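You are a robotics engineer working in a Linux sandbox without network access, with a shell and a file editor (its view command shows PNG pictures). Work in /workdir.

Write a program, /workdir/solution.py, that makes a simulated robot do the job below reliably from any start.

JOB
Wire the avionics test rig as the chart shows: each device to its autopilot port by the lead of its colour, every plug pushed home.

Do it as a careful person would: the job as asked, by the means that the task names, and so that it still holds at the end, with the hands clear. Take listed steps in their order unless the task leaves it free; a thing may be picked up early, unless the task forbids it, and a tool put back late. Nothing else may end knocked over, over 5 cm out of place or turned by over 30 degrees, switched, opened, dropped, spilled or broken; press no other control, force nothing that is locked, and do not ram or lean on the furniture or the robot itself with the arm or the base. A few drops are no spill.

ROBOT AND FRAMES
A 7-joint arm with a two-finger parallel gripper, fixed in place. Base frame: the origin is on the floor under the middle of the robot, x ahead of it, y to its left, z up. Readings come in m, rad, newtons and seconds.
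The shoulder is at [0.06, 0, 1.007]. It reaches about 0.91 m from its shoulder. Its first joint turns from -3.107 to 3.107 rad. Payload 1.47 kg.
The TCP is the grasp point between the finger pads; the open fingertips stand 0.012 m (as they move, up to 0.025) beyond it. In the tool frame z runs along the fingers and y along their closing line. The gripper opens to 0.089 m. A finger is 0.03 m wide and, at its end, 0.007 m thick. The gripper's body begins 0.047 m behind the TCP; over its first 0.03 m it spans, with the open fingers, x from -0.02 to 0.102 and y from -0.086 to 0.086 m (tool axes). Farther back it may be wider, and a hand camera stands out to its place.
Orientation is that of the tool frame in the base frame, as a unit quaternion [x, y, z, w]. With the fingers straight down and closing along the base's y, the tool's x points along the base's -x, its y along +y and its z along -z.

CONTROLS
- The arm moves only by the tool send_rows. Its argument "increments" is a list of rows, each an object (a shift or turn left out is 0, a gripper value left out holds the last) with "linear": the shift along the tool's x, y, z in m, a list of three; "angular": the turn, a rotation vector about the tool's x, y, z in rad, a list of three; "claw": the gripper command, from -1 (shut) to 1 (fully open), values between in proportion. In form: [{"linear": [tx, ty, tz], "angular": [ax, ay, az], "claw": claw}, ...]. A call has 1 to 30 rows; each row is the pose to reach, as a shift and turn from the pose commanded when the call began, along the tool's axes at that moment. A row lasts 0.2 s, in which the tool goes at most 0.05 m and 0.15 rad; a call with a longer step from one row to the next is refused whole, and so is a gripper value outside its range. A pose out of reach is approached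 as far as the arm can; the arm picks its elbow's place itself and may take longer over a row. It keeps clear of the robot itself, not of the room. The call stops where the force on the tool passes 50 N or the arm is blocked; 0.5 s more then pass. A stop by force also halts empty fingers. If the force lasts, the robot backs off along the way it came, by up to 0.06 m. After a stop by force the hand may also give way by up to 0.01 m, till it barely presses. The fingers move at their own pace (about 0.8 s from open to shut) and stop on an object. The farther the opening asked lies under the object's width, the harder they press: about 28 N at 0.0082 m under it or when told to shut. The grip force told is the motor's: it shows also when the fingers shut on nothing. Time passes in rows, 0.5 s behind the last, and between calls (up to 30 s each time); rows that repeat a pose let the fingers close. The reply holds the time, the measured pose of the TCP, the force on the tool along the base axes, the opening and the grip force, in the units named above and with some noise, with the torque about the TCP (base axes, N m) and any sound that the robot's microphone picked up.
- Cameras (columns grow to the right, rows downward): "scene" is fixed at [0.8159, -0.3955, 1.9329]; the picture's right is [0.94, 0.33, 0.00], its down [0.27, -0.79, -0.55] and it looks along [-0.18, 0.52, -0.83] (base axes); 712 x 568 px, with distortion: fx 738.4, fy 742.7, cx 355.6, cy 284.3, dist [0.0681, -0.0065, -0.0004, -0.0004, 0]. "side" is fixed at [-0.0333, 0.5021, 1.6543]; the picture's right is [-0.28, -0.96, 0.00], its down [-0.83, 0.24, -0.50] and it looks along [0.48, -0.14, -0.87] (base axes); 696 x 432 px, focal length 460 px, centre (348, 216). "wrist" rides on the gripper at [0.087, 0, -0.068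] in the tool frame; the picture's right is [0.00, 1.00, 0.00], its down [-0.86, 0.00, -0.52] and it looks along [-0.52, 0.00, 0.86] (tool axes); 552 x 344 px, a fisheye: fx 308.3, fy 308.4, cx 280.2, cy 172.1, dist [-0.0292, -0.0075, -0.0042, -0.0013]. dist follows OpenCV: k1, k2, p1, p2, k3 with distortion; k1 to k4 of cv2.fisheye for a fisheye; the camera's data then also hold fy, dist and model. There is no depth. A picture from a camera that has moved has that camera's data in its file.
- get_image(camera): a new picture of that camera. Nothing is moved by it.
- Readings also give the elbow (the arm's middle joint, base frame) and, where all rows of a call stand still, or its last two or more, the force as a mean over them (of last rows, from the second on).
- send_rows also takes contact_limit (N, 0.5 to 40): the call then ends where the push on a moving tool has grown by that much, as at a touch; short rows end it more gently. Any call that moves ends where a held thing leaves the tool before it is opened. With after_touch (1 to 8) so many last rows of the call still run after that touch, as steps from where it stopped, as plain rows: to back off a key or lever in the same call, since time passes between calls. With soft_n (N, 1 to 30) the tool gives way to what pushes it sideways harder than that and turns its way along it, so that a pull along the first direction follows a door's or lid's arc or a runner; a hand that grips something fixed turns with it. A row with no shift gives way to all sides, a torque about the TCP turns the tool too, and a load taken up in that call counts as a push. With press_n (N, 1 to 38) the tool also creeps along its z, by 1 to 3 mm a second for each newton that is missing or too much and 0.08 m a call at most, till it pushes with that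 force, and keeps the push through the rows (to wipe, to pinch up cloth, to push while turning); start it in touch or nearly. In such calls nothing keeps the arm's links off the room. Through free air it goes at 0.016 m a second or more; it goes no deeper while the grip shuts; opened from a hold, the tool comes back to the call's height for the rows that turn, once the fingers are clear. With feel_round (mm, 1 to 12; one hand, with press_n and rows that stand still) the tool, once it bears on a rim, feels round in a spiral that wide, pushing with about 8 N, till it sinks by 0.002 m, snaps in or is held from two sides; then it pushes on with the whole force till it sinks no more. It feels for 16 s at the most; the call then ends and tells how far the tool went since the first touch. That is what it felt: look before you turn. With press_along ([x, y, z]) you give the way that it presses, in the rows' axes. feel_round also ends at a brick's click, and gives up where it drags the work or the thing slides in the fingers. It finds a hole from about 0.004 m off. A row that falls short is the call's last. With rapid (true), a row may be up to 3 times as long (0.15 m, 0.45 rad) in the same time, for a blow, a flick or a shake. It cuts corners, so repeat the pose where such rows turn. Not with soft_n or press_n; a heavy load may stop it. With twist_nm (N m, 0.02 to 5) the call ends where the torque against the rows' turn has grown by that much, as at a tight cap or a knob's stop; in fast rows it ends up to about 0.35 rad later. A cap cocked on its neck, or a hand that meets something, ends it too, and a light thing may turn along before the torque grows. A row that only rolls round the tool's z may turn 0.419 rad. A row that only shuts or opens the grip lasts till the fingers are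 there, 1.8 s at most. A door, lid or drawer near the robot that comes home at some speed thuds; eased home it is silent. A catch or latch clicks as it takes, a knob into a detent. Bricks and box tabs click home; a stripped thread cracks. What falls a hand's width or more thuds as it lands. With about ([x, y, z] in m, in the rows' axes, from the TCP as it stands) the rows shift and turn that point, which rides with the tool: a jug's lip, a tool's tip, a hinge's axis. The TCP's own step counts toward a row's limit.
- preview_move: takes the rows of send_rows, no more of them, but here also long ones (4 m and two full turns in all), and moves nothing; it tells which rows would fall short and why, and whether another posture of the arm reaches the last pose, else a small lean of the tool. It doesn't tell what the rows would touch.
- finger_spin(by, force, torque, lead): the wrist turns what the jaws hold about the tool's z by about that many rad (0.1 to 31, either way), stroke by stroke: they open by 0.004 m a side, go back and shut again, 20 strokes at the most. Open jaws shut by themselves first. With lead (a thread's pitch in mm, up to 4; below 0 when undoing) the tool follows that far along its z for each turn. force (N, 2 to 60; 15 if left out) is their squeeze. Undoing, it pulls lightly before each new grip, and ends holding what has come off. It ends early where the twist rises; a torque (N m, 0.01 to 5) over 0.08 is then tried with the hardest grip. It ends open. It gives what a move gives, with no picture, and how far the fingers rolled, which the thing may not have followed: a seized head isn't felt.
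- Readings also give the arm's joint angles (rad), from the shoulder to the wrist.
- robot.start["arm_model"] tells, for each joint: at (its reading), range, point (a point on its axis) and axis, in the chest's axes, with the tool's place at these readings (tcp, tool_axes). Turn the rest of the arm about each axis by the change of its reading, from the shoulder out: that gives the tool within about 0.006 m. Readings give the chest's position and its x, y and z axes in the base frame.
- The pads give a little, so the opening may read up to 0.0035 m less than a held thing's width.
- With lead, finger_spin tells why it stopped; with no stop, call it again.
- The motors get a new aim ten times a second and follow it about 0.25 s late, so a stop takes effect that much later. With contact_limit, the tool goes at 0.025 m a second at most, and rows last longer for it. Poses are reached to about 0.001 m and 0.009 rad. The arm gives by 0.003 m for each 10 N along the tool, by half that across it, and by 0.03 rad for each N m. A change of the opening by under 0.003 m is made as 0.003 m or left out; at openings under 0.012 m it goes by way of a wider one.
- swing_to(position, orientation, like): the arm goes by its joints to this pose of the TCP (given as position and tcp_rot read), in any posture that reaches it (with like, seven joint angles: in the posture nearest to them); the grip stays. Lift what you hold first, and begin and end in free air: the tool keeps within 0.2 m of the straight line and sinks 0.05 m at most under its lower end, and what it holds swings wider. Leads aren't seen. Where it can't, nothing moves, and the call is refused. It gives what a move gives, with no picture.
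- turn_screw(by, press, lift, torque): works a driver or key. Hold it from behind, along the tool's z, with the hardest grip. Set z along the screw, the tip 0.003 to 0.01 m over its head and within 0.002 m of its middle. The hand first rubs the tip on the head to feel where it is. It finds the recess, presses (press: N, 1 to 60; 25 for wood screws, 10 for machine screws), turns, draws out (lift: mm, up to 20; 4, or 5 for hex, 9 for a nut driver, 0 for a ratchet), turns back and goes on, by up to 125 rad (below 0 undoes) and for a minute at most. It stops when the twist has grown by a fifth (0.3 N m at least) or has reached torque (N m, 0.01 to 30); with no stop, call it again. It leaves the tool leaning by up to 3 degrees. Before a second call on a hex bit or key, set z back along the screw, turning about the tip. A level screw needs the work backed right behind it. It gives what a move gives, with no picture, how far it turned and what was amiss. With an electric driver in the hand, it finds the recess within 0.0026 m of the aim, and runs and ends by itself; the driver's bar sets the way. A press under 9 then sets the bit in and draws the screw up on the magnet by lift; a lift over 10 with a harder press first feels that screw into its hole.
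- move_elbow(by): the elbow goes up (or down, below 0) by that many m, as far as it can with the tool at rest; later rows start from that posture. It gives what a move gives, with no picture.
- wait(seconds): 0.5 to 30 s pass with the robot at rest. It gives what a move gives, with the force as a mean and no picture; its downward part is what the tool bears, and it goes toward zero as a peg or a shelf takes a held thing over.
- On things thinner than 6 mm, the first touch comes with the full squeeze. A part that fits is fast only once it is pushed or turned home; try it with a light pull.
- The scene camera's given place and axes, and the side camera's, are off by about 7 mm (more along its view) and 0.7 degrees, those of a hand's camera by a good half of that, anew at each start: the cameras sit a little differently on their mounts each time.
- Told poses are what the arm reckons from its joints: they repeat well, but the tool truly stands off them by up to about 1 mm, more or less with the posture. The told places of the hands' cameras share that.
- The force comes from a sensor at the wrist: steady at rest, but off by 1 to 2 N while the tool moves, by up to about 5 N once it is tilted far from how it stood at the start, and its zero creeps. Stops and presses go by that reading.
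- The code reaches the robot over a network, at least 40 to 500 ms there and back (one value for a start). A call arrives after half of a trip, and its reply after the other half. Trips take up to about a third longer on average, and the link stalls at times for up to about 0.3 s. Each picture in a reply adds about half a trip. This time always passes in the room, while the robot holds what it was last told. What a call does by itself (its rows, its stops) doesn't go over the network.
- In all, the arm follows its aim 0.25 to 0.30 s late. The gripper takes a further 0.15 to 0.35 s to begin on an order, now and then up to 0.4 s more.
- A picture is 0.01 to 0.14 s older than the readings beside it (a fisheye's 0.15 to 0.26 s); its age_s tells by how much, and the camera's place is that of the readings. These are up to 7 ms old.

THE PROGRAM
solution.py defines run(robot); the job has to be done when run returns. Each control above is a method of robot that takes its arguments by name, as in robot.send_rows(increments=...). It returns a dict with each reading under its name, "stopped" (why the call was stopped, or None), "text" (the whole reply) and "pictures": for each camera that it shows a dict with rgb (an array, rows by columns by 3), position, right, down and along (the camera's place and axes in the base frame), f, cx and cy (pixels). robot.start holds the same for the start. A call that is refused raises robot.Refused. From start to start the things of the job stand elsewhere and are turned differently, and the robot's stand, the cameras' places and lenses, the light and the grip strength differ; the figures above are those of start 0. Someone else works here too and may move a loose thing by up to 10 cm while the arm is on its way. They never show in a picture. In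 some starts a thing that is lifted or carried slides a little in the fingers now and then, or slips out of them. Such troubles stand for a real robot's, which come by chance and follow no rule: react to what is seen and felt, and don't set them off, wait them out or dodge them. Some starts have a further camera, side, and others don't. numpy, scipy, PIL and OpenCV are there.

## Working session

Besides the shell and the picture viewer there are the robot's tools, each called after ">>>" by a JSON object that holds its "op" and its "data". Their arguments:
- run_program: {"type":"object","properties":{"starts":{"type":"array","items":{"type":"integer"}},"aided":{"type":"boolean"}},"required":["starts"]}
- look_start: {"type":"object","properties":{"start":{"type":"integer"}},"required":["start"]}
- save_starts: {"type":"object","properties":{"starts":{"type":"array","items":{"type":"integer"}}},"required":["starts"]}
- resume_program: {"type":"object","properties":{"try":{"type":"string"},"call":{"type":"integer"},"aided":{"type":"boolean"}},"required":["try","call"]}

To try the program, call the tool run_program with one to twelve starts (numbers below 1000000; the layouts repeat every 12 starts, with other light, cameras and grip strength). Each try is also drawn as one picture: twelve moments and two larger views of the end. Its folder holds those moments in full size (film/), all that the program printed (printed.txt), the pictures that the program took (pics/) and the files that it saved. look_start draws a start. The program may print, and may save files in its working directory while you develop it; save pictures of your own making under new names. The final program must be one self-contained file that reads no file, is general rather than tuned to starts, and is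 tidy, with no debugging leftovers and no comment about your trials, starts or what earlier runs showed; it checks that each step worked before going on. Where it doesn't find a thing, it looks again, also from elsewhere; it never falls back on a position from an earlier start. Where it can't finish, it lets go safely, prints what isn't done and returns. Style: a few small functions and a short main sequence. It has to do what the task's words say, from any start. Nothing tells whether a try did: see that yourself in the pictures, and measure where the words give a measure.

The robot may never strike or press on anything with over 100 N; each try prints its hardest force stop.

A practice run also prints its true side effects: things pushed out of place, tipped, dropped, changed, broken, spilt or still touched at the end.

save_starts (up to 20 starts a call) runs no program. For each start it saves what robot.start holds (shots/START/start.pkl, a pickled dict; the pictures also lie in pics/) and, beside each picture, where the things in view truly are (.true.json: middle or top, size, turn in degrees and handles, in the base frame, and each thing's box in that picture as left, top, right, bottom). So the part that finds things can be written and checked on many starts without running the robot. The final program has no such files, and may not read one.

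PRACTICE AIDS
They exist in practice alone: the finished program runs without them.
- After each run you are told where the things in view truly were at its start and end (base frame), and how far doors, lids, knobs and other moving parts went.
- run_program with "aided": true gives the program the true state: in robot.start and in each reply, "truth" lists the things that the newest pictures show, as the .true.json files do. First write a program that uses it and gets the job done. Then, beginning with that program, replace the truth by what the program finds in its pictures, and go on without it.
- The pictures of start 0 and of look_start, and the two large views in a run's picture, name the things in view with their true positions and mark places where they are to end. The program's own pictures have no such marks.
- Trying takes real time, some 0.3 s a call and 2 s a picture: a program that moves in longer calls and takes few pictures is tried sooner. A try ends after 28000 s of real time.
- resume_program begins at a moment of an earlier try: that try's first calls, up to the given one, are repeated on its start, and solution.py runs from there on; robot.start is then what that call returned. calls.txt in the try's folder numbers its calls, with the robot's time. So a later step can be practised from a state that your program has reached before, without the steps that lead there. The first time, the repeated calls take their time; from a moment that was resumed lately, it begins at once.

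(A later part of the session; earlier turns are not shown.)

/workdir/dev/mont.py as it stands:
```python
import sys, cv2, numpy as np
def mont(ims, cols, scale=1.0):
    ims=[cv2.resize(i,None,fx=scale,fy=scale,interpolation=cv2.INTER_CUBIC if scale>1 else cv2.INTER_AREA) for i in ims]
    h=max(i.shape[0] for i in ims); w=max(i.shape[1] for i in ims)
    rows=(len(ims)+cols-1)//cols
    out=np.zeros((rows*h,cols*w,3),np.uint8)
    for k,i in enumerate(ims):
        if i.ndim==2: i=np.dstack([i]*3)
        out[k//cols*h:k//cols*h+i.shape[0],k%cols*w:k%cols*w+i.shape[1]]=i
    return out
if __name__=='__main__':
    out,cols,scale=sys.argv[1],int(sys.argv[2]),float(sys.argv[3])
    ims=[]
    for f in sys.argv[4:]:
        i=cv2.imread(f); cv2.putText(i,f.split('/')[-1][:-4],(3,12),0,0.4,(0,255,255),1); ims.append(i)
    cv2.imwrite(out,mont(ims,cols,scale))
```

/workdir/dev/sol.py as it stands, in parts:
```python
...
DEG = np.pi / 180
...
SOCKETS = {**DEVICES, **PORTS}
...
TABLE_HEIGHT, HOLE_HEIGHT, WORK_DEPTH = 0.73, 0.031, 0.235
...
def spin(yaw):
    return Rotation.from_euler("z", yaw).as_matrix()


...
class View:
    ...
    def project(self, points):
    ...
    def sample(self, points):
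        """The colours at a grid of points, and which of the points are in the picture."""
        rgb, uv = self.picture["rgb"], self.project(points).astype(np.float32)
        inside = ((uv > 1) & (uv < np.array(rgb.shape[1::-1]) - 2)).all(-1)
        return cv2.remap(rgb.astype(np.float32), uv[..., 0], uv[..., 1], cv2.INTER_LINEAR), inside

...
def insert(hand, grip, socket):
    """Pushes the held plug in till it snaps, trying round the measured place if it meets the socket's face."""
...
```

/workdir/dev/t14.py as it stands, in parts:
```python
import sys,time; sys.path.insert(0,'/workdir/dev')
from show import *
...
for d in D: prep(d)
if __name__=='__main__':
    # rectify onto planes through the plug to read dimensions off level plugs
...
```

View /workdir/tmp/a.png

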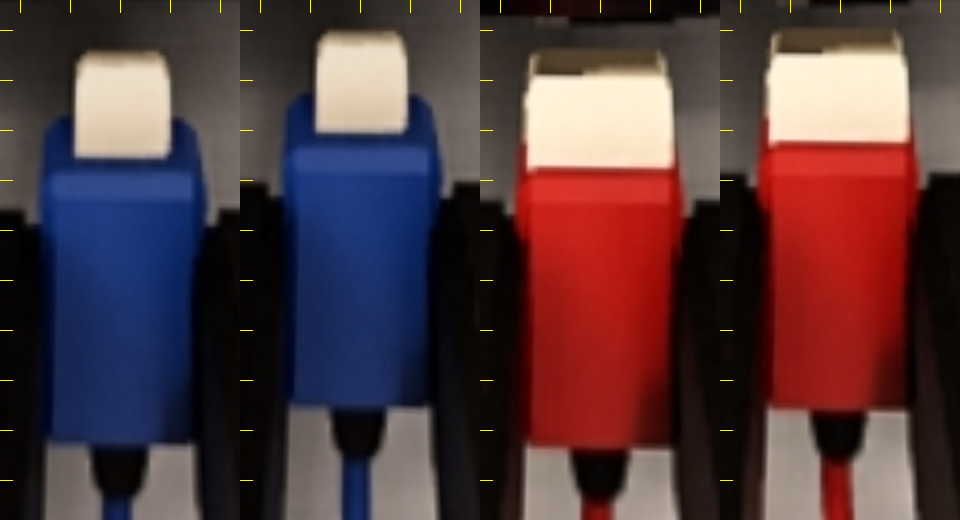

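```bash
cd /workdir; cat > dev/t15.py <<'EOF'
import sys,time; sys.path.insert(0,'/workdir/dev')
from t14 import *
from scipy.optimize import minimize
def edges(P,red):
    b,h=(P['rb'],P['rh']) if red else (P['b'],P['h']); T=P['rT'] if red else P['T']
    E=[((T,-3,h),(T,3,h),(1,0,0)),((13,-3,h),(13,3,h),(1,0,0)),((P['rear'],-5,6.5),(P['rear'],5,6.5),(1,0,0)),((P['rel'],-1,1),(P['rel'],1,1),(1,0,0))]
    for s in (1,-1): E+=[((17,s*b,h),(21,s*b,h),(0,1,0)),((7,s*P['W'],5),(11.5,s*P['W'],5),(0,1,0))]
    pts=np.array([np.linspace(a,b_,5) for a,b_,n in E]); n=np.array([e[2] for e in E])[:,None]
    return np.stack([pts+0.4*n,pts-0.4*n])/1000
def scores(view,E,poses):
    poses=np.atleast_2d(poses)
    R=Rotation.from_euler('y',-poses[:,3:]).as_matrix()
    pts=np.einsum('nij,kj->nki',R,E.reshape(-1,3))+poses[:,None,:3]
    rgb=view.sample(pts)[0].reshape(len(poses),*E.shape)
    return np.linalg.norm((rgb[:,0]-rgb[:,1]).mean(2),axis=-1)
def fit(d,P):
    E=edges(P,d['grip']['plug']['colour']=='red'); x0=np.r_[d['exp'][:3],0]
    def cost(p): return -np.sqrt(scores(d['view'],E,p.T+x0)).sum(1)
    r=differential_evolution(cost,[(-0.008,0.008),(-0.003,0.003),(-0.012,0.018),(-15*DEG,30*DEG)],popsize=80,maxiter=50,tol=0,vectorized=True,updating='deferred',polish=False,seed=0)
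    return r.x+x0,-r.fun,E
P=dict(b=4.7,h=1.7,T=23,rb=7.2,rh=4,rT=22.5,rear=-11.7,rel=-19.5,W=8)
def truth(d):
    t=d['truth']; fr=d['frame']
    return np.r_[spin(-fr[3])@(np.array(t['centre'])-fr[:3]),(t['tilt']-90)*DEG]
if __name__=='__main__':
    # calibrate: level plugs, z from the lift, per-edge offsets
    for it in range(3):
        off={k:[] for k in P}
        for d in D:
            red=d['grip']['plug']['colour']=='red'
            if not d['first'] or (d['truth'] and d['truth']['tilt']!=90) or d['grip']['plug']['colour']=='white': continue
            E=edges(P,red); G=np.array([(x,y,0,0) for x in np.arange(-4,4,0.2) for y in np.arange(-3,3,0.2)])/1000+np.r_[d['exp'][:3],0]
            p=G[np.sqrt(scores(d['view'],E,G)).sum(1).argmax()]
            sh=np.arange(-1.5,1.51,0.05)
            sx=scores(d['view'],E,p+np.outer(sh,[1e-3,0,0,0])); sy=scores(d['view'],E,p+np.outer(sh,[0,1e-3,0,0]))
            ex=sh[sx.argmax(0)]; ey=sh[sy.argmax(0)]; ex=ex-ex[2]
            off['rT' if red else 'T'].append(ex[0]); off['rh' if red else 'h'].append(-ex[1]/0.55); off['rel'].append(ex[3])
            off['rb' if red else 'b'].append((ey[4]-ey[6])/2); off['W'].append((ey[5]-ey[7])/2)
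        print({k:'%.2f±%.2f'%(np.median(v),np.std(v)) for k,v in off.items() if v})
        for k,v in off.items():
            if v: P[k]=round(P[k]+float(np.median(v))*0.8,2)
        print(P)
EOF
time python3 dev/t15.py
```

```text
{'b': '0.00±0.07', 'h': '-0.05±0.54', 'T': '-0.55±0.46', 'rb': '-0.05±0.05', 'rh': '-0.91±0.70', 'rT': '0.15±0.63', 'rel': '-1.70±1.12', 'W': '0.05±0.45'}
{'b': 4.7, 'h': 1.66, 'T': 22.56, 'rb': 7.16, 'rh': 3.27, 'rT': 22.62, 'rear': -11.7, 'rel': -20.86, 'W': 8.04}
{'b': '0.00±0.07', 'h': '0.00±0.54', 'T': '-0.15±0.47', 'rb': '0.05±0.06', 'rh': '-0.18±0.73', 'rT': '-0.35±0.64', 'rel': '-0.85±0.30', 'W': '0.00±0.44'}
{'b': 4.7, 'h': 1.66, 'T': 22.44, 'rb': 7.2, 'rh': 3.12, 'rT': 22.34, 'rear': -11.7, 'rel': -21.54, 'W': 8.04}
{'b': '0.00±0.06', 'h': '0.00±0.55', 'T': '0.00±0.46', 'rb': '0.03±0.06', 'rh': '-0.09±0.72', 'rT': '-0.15±0.35', 'rel': '-0.20±0.33', 'W': '0.03±0.44'}
{'b': 4.7, 'h': 1.66, 'T': 22.44, 'rb': 7.22, 'rh': 3.05, 'rT': 22.22, 'rear': -11.7, 'rel': -21.7, 'W': 8.06}
real	0m26.240s
user	0m23.921s
sys	0m2.508s
```

```bash
cd /workdir; cat > dev/t16.py <<'EOF'
import sys,time; sys.path.insert(0,'/workdir/dev')
from t15 import *
P=dict(b=4.7,h=1.7,T=22.4,rb=7.2,rh=3.1,rT=22.3,rear=-11.7,rel=-21.7,W=8)
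err=[]
for d in D:
    t0=time.time(); p,s,E=fit(d,P); dt=time.time()-t0
    loc=spin(-d['frame'][3])@(d['local']-d['frame'])[:3]
    tip=p[:3]+0.022*np.array([np.cos(p[3]),0,np.sin(p[3])])-loc-(0,SOCKETS[d['socket']],HOLE_HEIGHT)
    line='%-12s %-6s s%.0f d%s p%5.1f tip%s'%(d['name'],d['grip']['plug']['colour'],s,np.round((p[:3]-d['exp'][:3])*1e3,1),p[3]/DEG,np.round(tip*1e3,1))
    e=None
    if d['truth']:
        t=truth(d); e=np.r_[(p[:3]-t[:3])*1e3,(p[3]-t[3])/DEG]; err.append(e); line+=' true p%.0f e%s'%(t[3]/DEG,np.round(e,1))
    if not d['first'] or abs(p[3])>3*DEG or (e is not None and abs(e[3])>2.5): print(line,d['pushes'][:2],'' if d['ok'] else 'FAIL')
print(np.median(err,0),np.std(err,0),dt)
EOF
time python3 dev/t16.py
```

```text
_start0:220  purple s83 d[-0.   0.7  1.5] p  1.0 tip[-12.2   1.4   1.2] true p0 e[-1.   0.6 -0.8  1. ] [(24, -23), (36, -19)] 
_start3:40   green  s82 d[ 1.6  0.5 -1.6] p  3.3 tip[-10.2   1.3  -0.4] [(24, -26), (36, -22)] 
_start3:108  orange s83 d[2.3 0.8 0.2] p  3.9 tip[-9.8 -0.3  1.5] true p3 e[2.5 1.1 2.4 0.9] [(24, -23)] 
_start3:150  orange s85 d[5.7 0.7 7.3] p 14.3 tip[-7.3  0.5 12.7] true p13 e[2.6 0.5 2.8 1.3] [(24, -33), (24, -31)] FAIL
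_start4:164  red    s82 d[0.9 0.1 3. ] p -9.2 tip[-10.3  -0.   -0.6] [(24, -28), (36, -17)] 
_start4:185  orange s75 d[ 1.5  0.1 -6.5] p 20.0 tip[-8.9 -0.2  0.8] true p20 e[-0.3  1.2  0.1  0. ] [(24, -30), (24, -29)] FAIL
_start4:220  white  s81 d[2.  0.2 0.1] p  3.7 tip[-7.8 -0.1  2.2] true p2 e[-0.2  1.4  0.4  1.7] [(24, -25)] 
_start4:235  orange s75 d[ 0.4  0.6 15.8] p 22.6 tip[-10.   -0.4  24.3] true p22 e[-1.1  1.2  0.5  0.6] [(24, -32), (36, -19)] FAIL
_start4:291  purple s76 d[ 0.6  0.2 -0.3] p  1.3 tip[-9.7  0.2  0.2] true p0 e[ 0.1  1.6 -0.4  1.3] [(24, -28), (36, -22)] 
_start4:326  orange s74 d[0.4 0.4 3.8] p 14.5 tip[-10.1  -0.2   8.4] true p14 e[-0.7  1.3  0.   0.5] [(24, -38), (24, -37)] FAIL
_start4:364  orange s74 d[1.9 0.3 4.6] p 19.7 tip[-8.7 -0.  12.5] true p17 e[0.  1.4 0.6 2.7] [(24, -32), (24, -31)] FAIL
_start5:154  red    s81 d[-0.7  1.1  4.3] p-11.1 tip[-12.4   0.9  -0.1] [(24, -26), (36, -17)] 
_start5:175  orange s80 d[1.6 1.3 1.6] p  1.6 tip[-9.2  1.6  2.2] true p0 e[ 0.1 -0.7 -1.5  1.6] [(24, -27), (36, -22)] 
_start5:192  orange s79 d[1.2 0.9 1.1] p  1.1 tip[-9.9  1.   1.8] true p0 e[-0.4 -0.2 -1.7  1.1] [(24, -27), (36, -21)] 
_start5:240  purple s72 d[0.5 1.  1.8] p  1.0 tip[-11.3   1.8   1.7] true p0 e[ 1.  -0.6 -1.8  1. ] [(24, -28), (24, -30)] FAIL
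_start5:276  purple s81 d[1.1 1.  2.5] p -0.7 tip[-10.3   0.3   1.2] true p-4 e[ 1.  -0.9 -1.4  3.3] [(24, -32), (36, -26)] 
_start5:292  purple s79 d[2.  1.3 0.7] p  0.9 tip[-10.    1.1   0. ] true p0 e[-0.2  0.1 -2.1  0.9] [(24, -31), (24, -31)] FAIL
_start7:69   red    s90 d[-2.3  0.1 -1.1] p -1.0 tip[-14.3   0.9  -2.4] [(24, -24), (36, -18)] 
_start8:148  yellow s93 d[ 0.1 -1.9  0. ] p  0.1 tip[-12.9  -1.8   0.1] true p0 e[-0.9 -1.2 -0.7  0.1] [(24, -29), (24, -21)] 
_start8:207  white  s104 d[-0.7 -1.8  0.4] p  0.6 tip[-13.   -1.2   0.7] true p0 e[-0.1 -1.5 -1.1  0.6] [(24, -29), (24, -29)] 
_start8:261  blue   s90 d[ 2.2 -1.4  0.7] p  0.0 tip[-10.3  -0.8   0.7] true p0 e[-0.3 -1.1 -0.8  0. ] [(24, -32), (24, -23)] 
_start8:295  purple s71 d[ 5.4 -1.7 -1.6] p 14.5 tip[-7.4 -1.9  3.6] true p0 e[-2.  -2.  -2.5 14.5] [(24, -36), (24, -35)] 
_start9:83   green  s82 d[-1.8 -0.3  0.5] p-10.8 tip[-12.7  -1.   -3.6] [(24, -26), (36, -17)] 
_start9:135  blue   s79 d[-1.3 -0.7  4.9] p-11.5 tip[-13.4  -1.1   0.1] true p7 e[ -4.2  -0.2   1.7 -18.5] [(24, -30), (24, -30)] FAIL
_start9:206  blue   s83 d[ 0.8 -0.4  6.2] p -4.6 tip[-11.2  -1.    3.6] true p6 e[ -2.5  -0.1   3.5 -10.6] [(24, -27)] 
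_start9:235  red    s92 d[-0.4 -0.2  1.7] p -5.5 tip[-11.8  -0.8  -0. ] [(24, -24), (36, -18)] 
_start9:298  purple s80 d[-0.9 -0.4  2.3] p-13.8 tip[-13.7  -0.6  -3. ] true p0 e[ -4.3   0.1   0.5 -13.8] [(24, -22)] 
start10:59   orange s79 d[ 0.  -1.   0.4] p  0.3 tip[-11.3  -0.1   1.5] true p0 e[-1.8 -0.8 -0.1  0.3] [(24, -24), (36, -20)] 
start10:114  red    s87 d[-0.7 -0.1  2.2] p -9.8 tip[-12.3  -0.7  -1.4] [(24, -27), (36, -16)] 
start10:142  green  s74 d[-2.1 -1.   4. ] p-15.0 tip[-15.3  -1.4  -1.9] [(24, -19)] 
start10:174  yellow s79 d[-1.7 -0.7  5.7] p -8.6 tip[-13.8  -0.2   2.8] true p10 e[ -3.3  -1.3   3.7 -18.6] [(24, -25), (36, -14)] FAIL
start10:277  yellow s87 d[ 0.6 -0.7  1.4] p -4.3 tip[-11.2  -0.2  -0.5] true p-5 e[-2.4 -1.3 -0.3  0.7] [(24, -24), (36, -20)] 
start11:40   green  s79 d[-1.2 -1.3  0. ] p -0.2 tip[-13.6  -1.7  -0.3] [(24, -22), (36, -19)] 
start11:57   green  s84 d[ 1.2 -1.1  0.7] p  1.3 tip[-10.8  -1.    1. ] [(24, -26), (36, -21)] 
start11:115  red    s82 d[-1.8 -1.4  0.1] p -0.2 tip[-14.2  -1.6  -0. ] [(24, -25), (36, -19)] 
start11:209  white  s101 d[-2.  -1.4  0.1] p  0.4 tip[-13.9  -1.4  -0.2] true p0 e[-1.5 -0.3 -0.7  0.4] [(24, -28), (24, -19)] 
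[-1.10371361 -0.19672625 -0.43134423  0.47909918] [1.43777806 0.82599052 1.24219057 3.7803142 ] 0.3252089023590088
real	1m1.884s
user	1m0.857s
sys	0m1.204s
```

```bash
cd /workdir; cat > dev/t17.py <<'EOF'
import sys,time; sys.path.insert(0,'/workdir/dev')
from t15 import *
P=dict(b=4.7,h=1.7,T=22.4,rb=7.2,rh=3.1,rT=22.3,rear=-11.7,rel=-21.7,W=8)
def draw(d,p,E):
    im=cv2.resize(d['pic']['rgb'][135:285,235:335],None,fx=4,fy=4,interpolation=cv2.INTER_CUBIC)
    pts=Rotation.from_euler('y',-p[3]).apply(E.mean(0).reshape(-1,3))+p[:3]
    for u in (d['view'].project(pts)-(235,135)+0.5)*4-0.5: cv2.circle(im,(int(u[0]),int(u[1])),2,(255,0,255),-1)
    cv2.putText(im,d['name']+' %.0f'%(p[3]/DEG),(3,14),0,0.5,(0,255,0),1)
    return im
if __name__=='__main__':
    ims=[]
    for n in ['_start4:164','_start8:295','_start9:83','_start9:135','_start9:206','_start9:298','start10:142','start10:174']:
        d=next(d for d in D if d['name']==n); p,s,E=fit(d,P); ims.append(draw(d,p,E))
    cv2.imwrite('/workdir/tmp/a.png',np.vstack([np.hstack(ims[:4]),np.hstack(ims[4:])])[...,::-1])
EOF
python3 dev/t17.py
```

```text
(no output)
```

View /workdir/tmp/a.png

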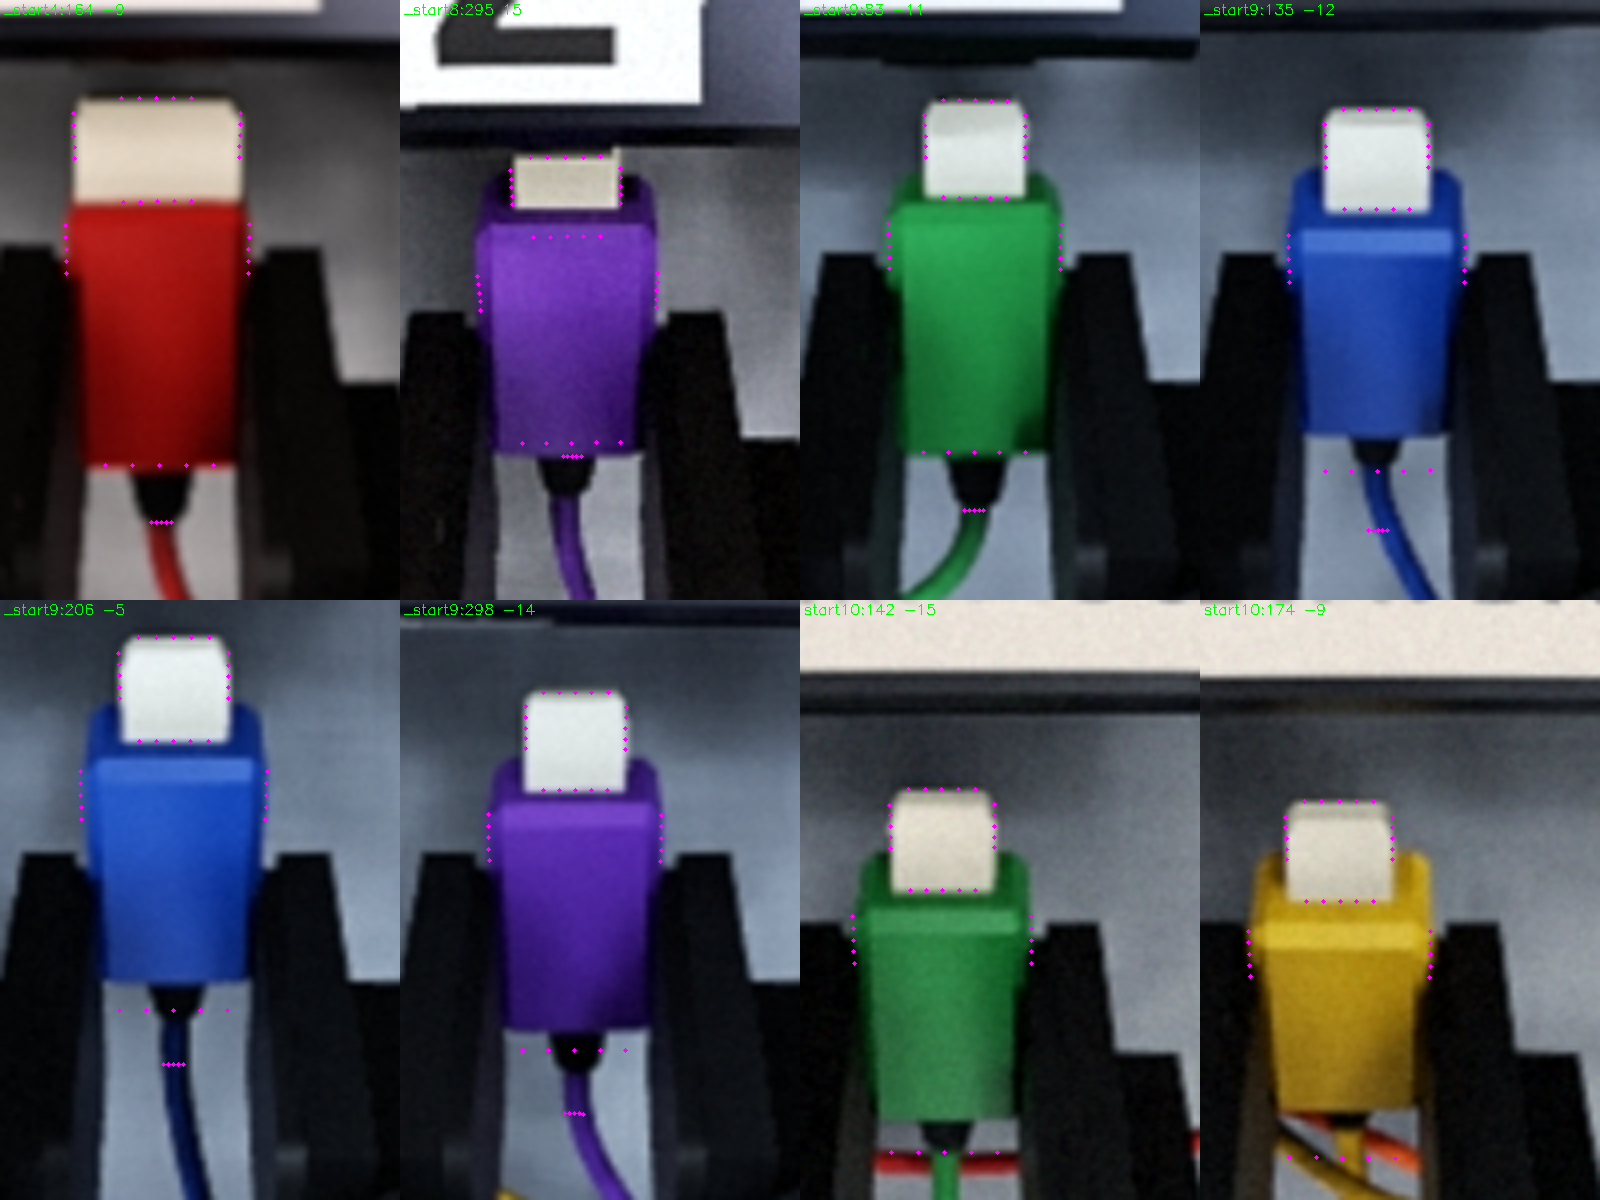

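```bash
cd /workdir; cat > dev/t18.py <<'EOF'
import sys,time; sys.path.insert(0,'/workdir/dev')
from t14 import *
from t15 import truth
def plug_edges(colour,V):
    b,h=(7.2,3.1) if colour=='red' else (4.7,1.7)
    across=[(22.4,h,3),(22.4,-h,3),(13,h,3),(-11.7,6.5,5.5),(-21.7,1,1)]+V.get('extra',[])
    E=[(np.linspace((u,-v,w),(u,v,w),5),(1,0,0)) for u,w,v in across]
    E+=[(np.linspace((u,s*v,w),(u+4.5,s*v,w),5),(0,1,0)) for u,v,w in ((16.5,b,h),(7,8,5)) for s in (1,-1)]
    return np.array([[line+s*0.4*np.array(n) for line,n in E] for s in (1,-1)])/1000
def contrast(view,E,poses):
    R=Rotation.from_euler('y',-poses[:,3:]).as_matrix()
    rgb=view.sample(np.einsum('nij,kj->nki',R,E.reshape(-1,3))+poses[:,None,:3])[0].reshape(len(poses),*E.shape)
    c=np.linalg.norm((rgb[:,0]-rgb[:,1]).mean(2),axis=-1)
    return np.c_[c[:,:2].max(1),c[:,2:]]
def fit(d,V):
    E=plug_edges(d['grip']['plug']['colour'],V); x0=np.r_[d['exp'][:3],0]
    def cost(p): return -V['f'](contrast(d['view'],E,p.T+x0)).sum(1)
    r=differential_evolution(cost,[(-0.009,0.009),(-0.003,0.003),(-0.012,0.018),(-15*DEG,30*DEG)],popsize=V.get('pop',80),maxiter=V.get('it',50),tol=0,vectorized=True,updating='deferred',polish=False,seed=0,strategy=V.get('st','best1bin'))
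    return r.x+x0,-r.fun,E
if __name__=='__main__':
  for name,V in dict(sq=dict(f=np.sqrt),sqx=dict(f=np.sqrt,extra=[(13,5,5)]),lg=dict(f=lambda c:np.log(10+c),extra=[(13,5,5)]),lgr=dict(f=lambda c:np.log(10+c),extra=[(13,5,5)],st='randtobest1bin',it=80)).items():
    err=[];bad=[];S=[]
    for d in D:
        p,s,E=fit(d,V); S.append(s)
        tp=truth(d)[3]/DEG if d['truth'] else 0
        if abs(p[3]/DEG-tp)>3: bad.append('%s %s %.0f/%.0f s%.1f'%(d['name'],d['grip']['plug']['colour'][0],p[3]/DEG,tp,s))
        elif tp==0: err.append(np.r_[(p[:3]-d['exp'][:3])*1e3,p[3]/DEG-tp])
    print(name,np.round(np.median(err,0),2),np.round(np.std(err,0),2),np.percentile(S,[0,5,50]).round(1),bad,flush=True)
EOF
time python3 dev/t18.py
```

```text
sq [ 0.44 -0.1   0.2   0.26] [1.75 0.86 0.97 1.  ] [73.2 76.6 86.6] ['_start3:40 g 3/0 s82.5', '_start3:150 o 17/13 s88.0', '_start4:164 r -9/0 s81.7', '_start4:326 o 20/14 s78.2', '_start5:154 r -11/0 s81.1', '_start5:276 p -1/-4 s81.8', '_start9:83 g -11/0 s82.0', '_start9:206 b 15/6 s83.4', '_start9:235 r -6/0 s91.4', 'start10:114 r -10/0 s87.8']
sqx [ 0.21 -0.03 -0.15 -0.39] [1.68 0.86 1.01 1.04] [79.4 82.1 93.4] ['_start3:150 o 17/13 s90.0', '_start4:164 r -11/0 s90.2', '_start5:154 r -12/0 s90.2', '_start9:83 g -11/0 s87.3', '_start9:104 r -13/0 s90.2', '_start9:206 b -1/6 s91.9', '_start9:235 r -7/0 s97.4', 'start10:114 r -10/0 s95.0', 'start10:142 g -15/0 s80.6', 'start10:174 y -3/10 s84.7']
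lg [ 0.19 -0.08 -0.2  -0.6 ] [1.73 0.86 1.01 0.92] [39.4 40.1 42.1] ['_start3:40 g 3/0 s41.2', '_start4:164 r -11/0 s41.8', '_start5:154 r -12/0 s41.8', '_start7:207 g -8/0 s43.8', '_start9:83 g -11/0 s40.6', '_start9:235 r -7/0 s42.5', 'start10:114 r -11/0 s42.5', 'start10:142 g -15/0 s39.4', 'start10:158 g -3/0 s41.1', 'start10:174 y -3/10 s40.7', 'start11:115 r -3/0 s41.4']
lgr [ 0.26 -0.09 -0.12 -0.59] [1.71 0.86 0.98 0.91] [39.5 40.1 42.1] ['_start3:40 g 3/0 s41.2', '_start4:164 r -11/0 s41.9', '_start5:154 r -12/0 s41.8', '_start7:207 g -8/0 s43.8', '_start9:83 g -11/0 s40.6', '_start9:235 r -7/0 s42.5', 'start10:114 r -11/0 s42.5', 'start10:142 g -15/0 s39.5', 'start10:158 g -3/0 s41.1', 'start10:174 y -3/10 s40.7', 'start11:115 r -3/0 s41.4']
real	4m20.836s
user	4m19.824s
sys	0m1.144s
```

```bash
cd /workdir; cat > dev/t19.py <<'EOF'
import sys,time; sys.path.insert(0,'/workdir/dev')
from t14 import *
from t15 import truth
def plug_edges(colour,V):
    b,h=(7.2,3.1) if colour=='red' else (4.7,1.7)
    tip,body,relief=(17,0,h),(V.get('bu',-4),0,6.5),(-19.5,0,1)
    E=[((22.4,-3,w),(22.4,3,w),(1,0,0),tip) for w in (h,-h)]+[((13,-3,h),(13,3,h),(-1,0,0),tip),((-11.7,-5.5,6.5),(-11.7,5.5,6.5),(-1,0,0),body),((-21.7,-1,1),(-21.7,1,1),(-1,0,0),relief)]
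    for s in (1,-1): E+=[((16.5,s*b,h),(21,s*b,h),(0,s,0),tip),((7,s*8,5),(11.5,s*8,5),(0,s,0),body)]
    return np.array([[np.linspace(a,b,5)+0.4*np.array(n),np.linspace(a,b,5)-0.4*np.array(n),[ref]*5] for a,b,n,ref in E])/1000
def contrast(view,E,poses,V):
    R=Rotation.from_euler('y',-poses[:,3:]).as_matrix()
    rgb=view.sample(np.einsum('nij,kj->nki',R,E.reshape(-1,3))+poses[:,None,:3])[0].reshape(len(poses),*E.shape)
    rgb[:,4,2]=0
    dist=np.linalg.norm(rgb[:,:,:2]-rgb[:,:,2:],axis=-1).mean(-1)
    c=dist[...,0]-V.get('k',1)*dist[...,1]
    return np.c_[c[:,:2].max(1),c[:,2:]].clip(0)
def fit(d,V):
    E=plug_edges(d['grip']['plug']['colour'],V); x0=np.r_[d['exp'][:3],0]
    def cost(p): return -V['f'](contrast(d['view'],E,p.T+x0,V)).sum(1)
    r=differential_evolution(cost,[(-0.009,0.009),(-0.003,0.003),(-0.012,0.018),(-20*DEG,30*DEG)],popsize=V.get('pop',80),maxiter=V.get('it',50),tol=0,vectorized=True,updating='deferred',polish=False,seed=0,strategy=V.get('st','best1bin'))
    return r.x+x0,-r.fun,E
if __name__=='__main__':
  for name,V in dict(sq=dict(f=np.sqrt),lg=dict(f=lambda c:np.log(20+c),st='randtobest1bin',it=70)).items():
    if name!=sys.argv[1]: continue
    err=[];bad=[];S=[]
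    for d in D:
        p,s,E=fit(d,V); S.append(s)
        tp=truth(d)[3]/DEG if d['truth'] else 0
        if abs(p[3]/DEG-tp)>3: bad.append('%s %s %.0f/%.0f s%.1f'%(d['name'],d['grip']['plug']['colour'][0],p[3]/DEG,tp,s))
        elif tp==0: err.append(np.r_[(p[:3]-d['exp'][:3])*1e3,p[3]/DEG-tp])
    print(name,np.round(np.median(err,0),2),np.round(np.std(err,0),2),np.percentile(S,[0,5,50]).round(1),bad,flush=True)
EOF
export OMP_NUM_THREADS=1; python3 dev/t19.py sq & python3 dev/t19.py lg; wait
```

```text
sq [ 0.79 -0.13  1.2   0.93] [1.79 0.86 0.89 0.8 ] [72.  75.7 86.7] ['_start0:85 g 4/0 s91.0', '_start3:40 g 6/0 s79.2', '_start4:164 r -8/0 s82.1', '_start5:85 y 3/0 s78.5', '_start5:104 y 3/0 s82.7', '_start5:154 r -11/0 s82.6', '_start5:224 w 3/0 s75.6', '_start5:276 p 1/-4 s75.3', '_start6:183 r 3/0 s92.6', '_start9:83 g -8/0 s83.2', '_start9:235 r -5/0 s90.5', 'start10:114 r -9/0 s88.7', 'start10:142 g -14/0 s73.5']
lg [ 0.86 -0.09  1.3   0.97] [1.85 0.86 0.96 0.8 ] [36.7 37.1 38.9] ['_start0:85 g 4/0 s39.4', '_start3:40 g 6/0 s37.5', '_start4:164 r -8/0 s38.2', '_start5:85 y 3/0 s37.9', '_start5:104 y 3/0 s38.5', '_start5:154 r -11/0 s38.3', '_start5:224 w 3/0 s37.1', '_start5:276 p -1/-4 s36.8', '_start6:183 r 3/0 s39.8', '_start9:83 g -8/0 s38.3', '_start9:235 r -5/0 s39.4', 'start10:114 r -8/0 s39.3']
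```

```bash
cd /workdir; python3 dev/show.py 010_start7 139 186 | cut -c1-150 | grep -v "^> \(plan\|pick\|inspect\|take\|carry\|set_d\)" | head -70; python3 dev/pv.py tmp/a.png 4 010_start7:141:h 010_start7:156:h 010_start7:171:h 010_start7:190:h;  python3 dev/pv.py tmp/b.png 2 010_start6:111:s 010_start6:225:s 010_start6:231:r 010_start6:235:s; python3 dev/show.py 010_start6 15 21;  python3 dev/show.py 010_start6 224 238 | grep "^<\|^!"
```

```text
  139 pic
< survey g(-80,75,75°,1.46) w(-145,31,-87°,1.43) w(-144,390,93°,1.41) p(-194,-52,93°,1.37) b(-210,55,-96°,1.33) p(-188,-414,-87°,1.31) b(-184,414,84°,
< choose g(-80,75,75°,1.46) 7
  140 355s -93.9 21.5 100.4 75.0 15.0 w88.8 F 0 0 0 J3=0.2  swing_to   
  141 pic
< inspect g(-81,74,75°,1.49) w(-147,30,-93°,1.45) g(-81,74,75°,1.49) 3 6 COMPASS ELEVATOR POWER
< plan_grasp 8.3500 False 0
  142 357s -83.1 65.5 85.4 74.9 5.9 w25.6 F -0 0 0 J3=0.2     
  143 358s -82.5 66.1 60.7 74.9 5.8 w25.6 F -0 0 0 J3=0.2     
  144 361s -83.7 65.6 30.0 74.9 5.9 w25.6 F 0 0 0 J3=0.2 lim3    
  145 362s -83.4 65.4 30.4 74.9 6.0 w15.9 F -0 0 0 J3=0.2     
< take g(-81,74,75°,1.49) [-0.0832 0.0658 0.0304 1.3090 0.1047]
< pick_up g(-81,74,75°,1.49) [-0.0832 0.0658 0.0304 1.3090 0.1047]
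< plan_pull -0.0810 -0.1080
  146 364s -83.4 65.4 58.7 74.8 6.0 w15.9 F -3 0 -1 J3=0.2 lim5  STOP  
  147 367s -84.0 40.7 75.2 68.8 6.7 w16.4 F 1 3 -0 J3=0.2 lim5  STOP  
! carry the green lead is caught
  148 370s -85.5 38.8 75.1 66.1 6.7 w16.4 F 1 5 -0 J3=0.2 lim6  STOP  
  149 373s -85.2 39.6 31.1 65.7 6.6 w15.9 F -1 5 0 J3=0.2 lim3  STOP  
< set_down g(-82,47,69°,1.49)
> let_go 
  150 375s -83.6 39.2 31.9 65.7 6.6 w23.6 F -0 0 0 J3=0.2     
  151 376s -84.2 36.9 149.9 62.7 6.5 w23.6 F 0 0 -0 J3=0.2     
  152 379s -140.2 -0.1 299.5 -0.3 15.3 w23.6 F -1 -0 0 J3=0.0  swing_to   
  153 381s -140.0 -0.6 299.6 -0.1 15.3 w88.8 F -0 0 0 J3=0.0     
  154 pic
< survey g(-79,49,66°,1.48) w(-145,31,-87°,1.44) p(-194,-53,93°,1.39) w(-143,389,90°,1.38) b(-210,54,-96°,1.34) p(-187,-414,-90°,1.29) o(-148,-71,84°,
< choose g(-79,49,66°,1.48) 7
  155 385s -100.5 -1.7 99.3 65.8 15.1 w88.8 F -0 0 0 J3=0.2  swing_to   
  156 pic
< inspect g(-80,49,63°,1.50) o(-151,-64,-174°,0.85) p(-192,-53,93°,1.08) w(-146,31,-93°,1.27) g(-80,49,63°,1.50) 3 6 COMPASS ELEVATOR POWER
< plan_grasp 26.3500 False -6
  157 388s -88.0 36.5 86.4 63.2 6.0 w26.4 F 0 0 0 J3=0.2     
  158 389s -86.9 36.9 61.5 63.2 6.0 w26.4 F 0 -0 0 J3=0.2     
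  159 391s -87.8 36.4 31.3 63.3 6.0 w26.4 F 1 1 1 J3=0.2 lim3    
  160 394s -86.9 36.7 31.5 63.5 5.6 w15.9 F -1 1 3 J3=0.2     
< take g(-80,49,63°,1.50) [-0.0866 0.0361 0.0315 1.0996 0.1047]
< pick_up g(-80,49,63°,1.50) [-0.0866 0.0361 0.0315 1.0996 0.1047]
< plan_pull -0.0800 -0.1080
  161 395s -87.7 36.5 48.3 62.9 6.1 w15.9 F -0 1 0 J3=0.2 lim6  STOP  
  162 398s -86.7 30.7 77.5 60.6 6.4 w15.9 F 1 4 -0 J3=0.2 lim6  STOP  
! carry the green lead is caught
  163 400s -89.0 29.8 77.3 58.0 6.3 w15.9 F 1 5 0 J3=0.2 lim6  STOP  
  164 403s -88.6 29.6 32.5 57.8 6.2 w15.9 F 1 5 1 J3=0.2 lim3    
< set_down g(-81,42,61°,1.50)
> let_go 
  165 405s -88.3 30.7 33.4 57.8 6.3 w24.0 F -0 0 0 J3=0.2     
  166 408s -89.8 27.9 150.1 55.9 6.3 w24.0 F -0 0 -0 J3=0.2     
  167 410s -140.5 0.3 299.7 -0.1 15.2 w24.0 F -0 1 -0 J3=0.0  swing_to   
  168 411s -139.9 0.3 299.9 -0.1 15.1 w88.4 F -0 0 0 J3=0.0     
  169 pic
< survey g(-76,45,63°,1.48) w(-143,390,90°,1.39) w(-145,31,-90°,1.39) p(-194,-53,93°,1.35) b(-210,54,-96°,1.32) p(-187,-414,-90°,1.28) o(-150,-71,84°,
< choose g(-76,45,63°,1.48) 7
  170 415s -101.3 -4.0 99.8 63.1 15.1 w88.4 F -0 1 0 J3=0.3  swing_to   
  171 pic
< inspect g(-76,45,63°,1.51) o(-152,-67,-162°,0.86) p(-192,-55,84°,0.96) w(-146,31,-93°,1.27) g(-76,45,63°,1.51) 3 6 COMPASS ELEVATOR POWER
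< plan_grasp 46.1000 False 0
  172 418s -79.4 37.6 85.6 62.9 5.7 w26.0 F -0 0 0 J3=0.2     
  173 419s -79.3 37.4 61.1 62.9 5.9 w25.6 F -0 0 0 J3=0.2     
  174 421s -80.5 37.2 30.0 62.9 5.9 w25.6 F -0 0 0 J3=0.2 lim3    
  175 423s -79.6 38.0 30.1 62.9 5.9 w15.9 F -0 0 0 J3=0.2     
< take g(-76,45,63°,1.51) [-0.0799 0.0374 0.0301 1.0996 0.1047]
< pick_up g(-76,45,63°,1.51) [-0.0799 0.0374 0.0301 1.0996 0.1047]
< plan_pull -0.0800 -0.1080
  176 426s -83.5 33.4 75.8 60.8 6.6 w15.9 F 1 4 -0 J3=0.2 lim7  STOP  
  177 428s -84.2 32.5 75.0 60.7 6.1 w16.4 F 0 5 -1 J3=0.2 lim7  STOP  
! carry the green lead is caught
  178 430s -86.1 32.3 74.6 57.7 6.3 w16.4 F 1 5 -0 J3=0.2 lim6  STOP  
  179 432s -85.7 32.3 30.9 57.3 6.0 w16.8 F 2 4 1 J3=0.2 lim3    
< set_down g(-82,39,61°,1.51)
  15 pic
< fit_rig [0.4419 -0.4923 0.7304 -0.7887] [-0.0011 0.0025 0.0023 -0.0011 0.0015 0.0035]
  16 34s -140.4 0.5 299.6 0.1 15.1 w88.8 F 0 -0 0 J3=-0.0  swing_to   
  17 pic
  18 37s -139.3 248.2 300.6 -0.1 15.0 w88.8 F 0 -0 0 J3=0.0  swing_to   
  19 pic
< survey w(-157,385,93°,1.42) g(-13,65,-93°,1.41) g(14,425,84°,1.39) w(-153,26,-90°,1.39) r(-116,338,96°,1.39) r(-87,-21,-84°,1.38) b(-193,59,-90°,1.33) b(-205,419,96°,1.33) p(-201,-56,93°,1.29) o(-155,-44,93°,1.22) p(-187,-417,-93°,1.22) y(-26,-75,87°,1.21) y(-46,-434,-90°,1.06) o(-149,-404,-93°,1.02) 
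> feel_table w(-157,385,93°,1.42) g(-13,65,-93°,1.41) g(14,425,84°,1.39) w(-153,26,-90°,1.39) r(-116,338,96°,1.39) r(-87,-21,-84°,1.38) b(-193,59,-90°,1.33) b(-205,419,96°,1.33) p(-201,-56,93°,1.29) o(-155,-44,93°,1.22) p(-187,-417,-93°,1.22) y(-26,-75,87°,1.21) y(-46,-434,-90°,1.06) o(-149,-404,-93°,1.02) 
  20 42s -101.2 33.3 94.5 0.1 -0.1 w0.0 F 0 -0 0 J3=-0.2     
  21 43s -101.3 32.5 39.4 0.1 -0.1 w0.0 F 0 0 0 J3=-0.2     
< survey w(-158,386,93°,1.41) b(-190,113,102°,1.38) w(-152,28,-90°,1.38) y(-30,-66,-177°,1.10) y(-46,-434,-93°,1.08) y(-262,-228,-93°,0.84) 1 2 6 7 AILERON COMPASS POWER RADIO RUDDER
< choose y(-30,-66,-177°,1.10) ELEVATOR y(-46,-434,-93°,1.08)
! inspect the yellow plug is not where it was
! pick_up the yellow plug is not where it was
< survey w(-157,386,93°,1.41) w(-152,28,-90°,1.39) b(-189,114,99°,1.35) y(-30,-66,177°,1.09) y(-46,-433,-93°,1.07) 1 2 6 7 AILERON COMPASS POWER RADIO RUDDER
< choose y(-30,-66,177°,1.09) ELEVATOR y(-46,-433,-93°,1.07)
! swing_to it found no way there; nothing moved
! inspect it found no way there; nothing moved
! pick_up it found no way there; nothing moved
```

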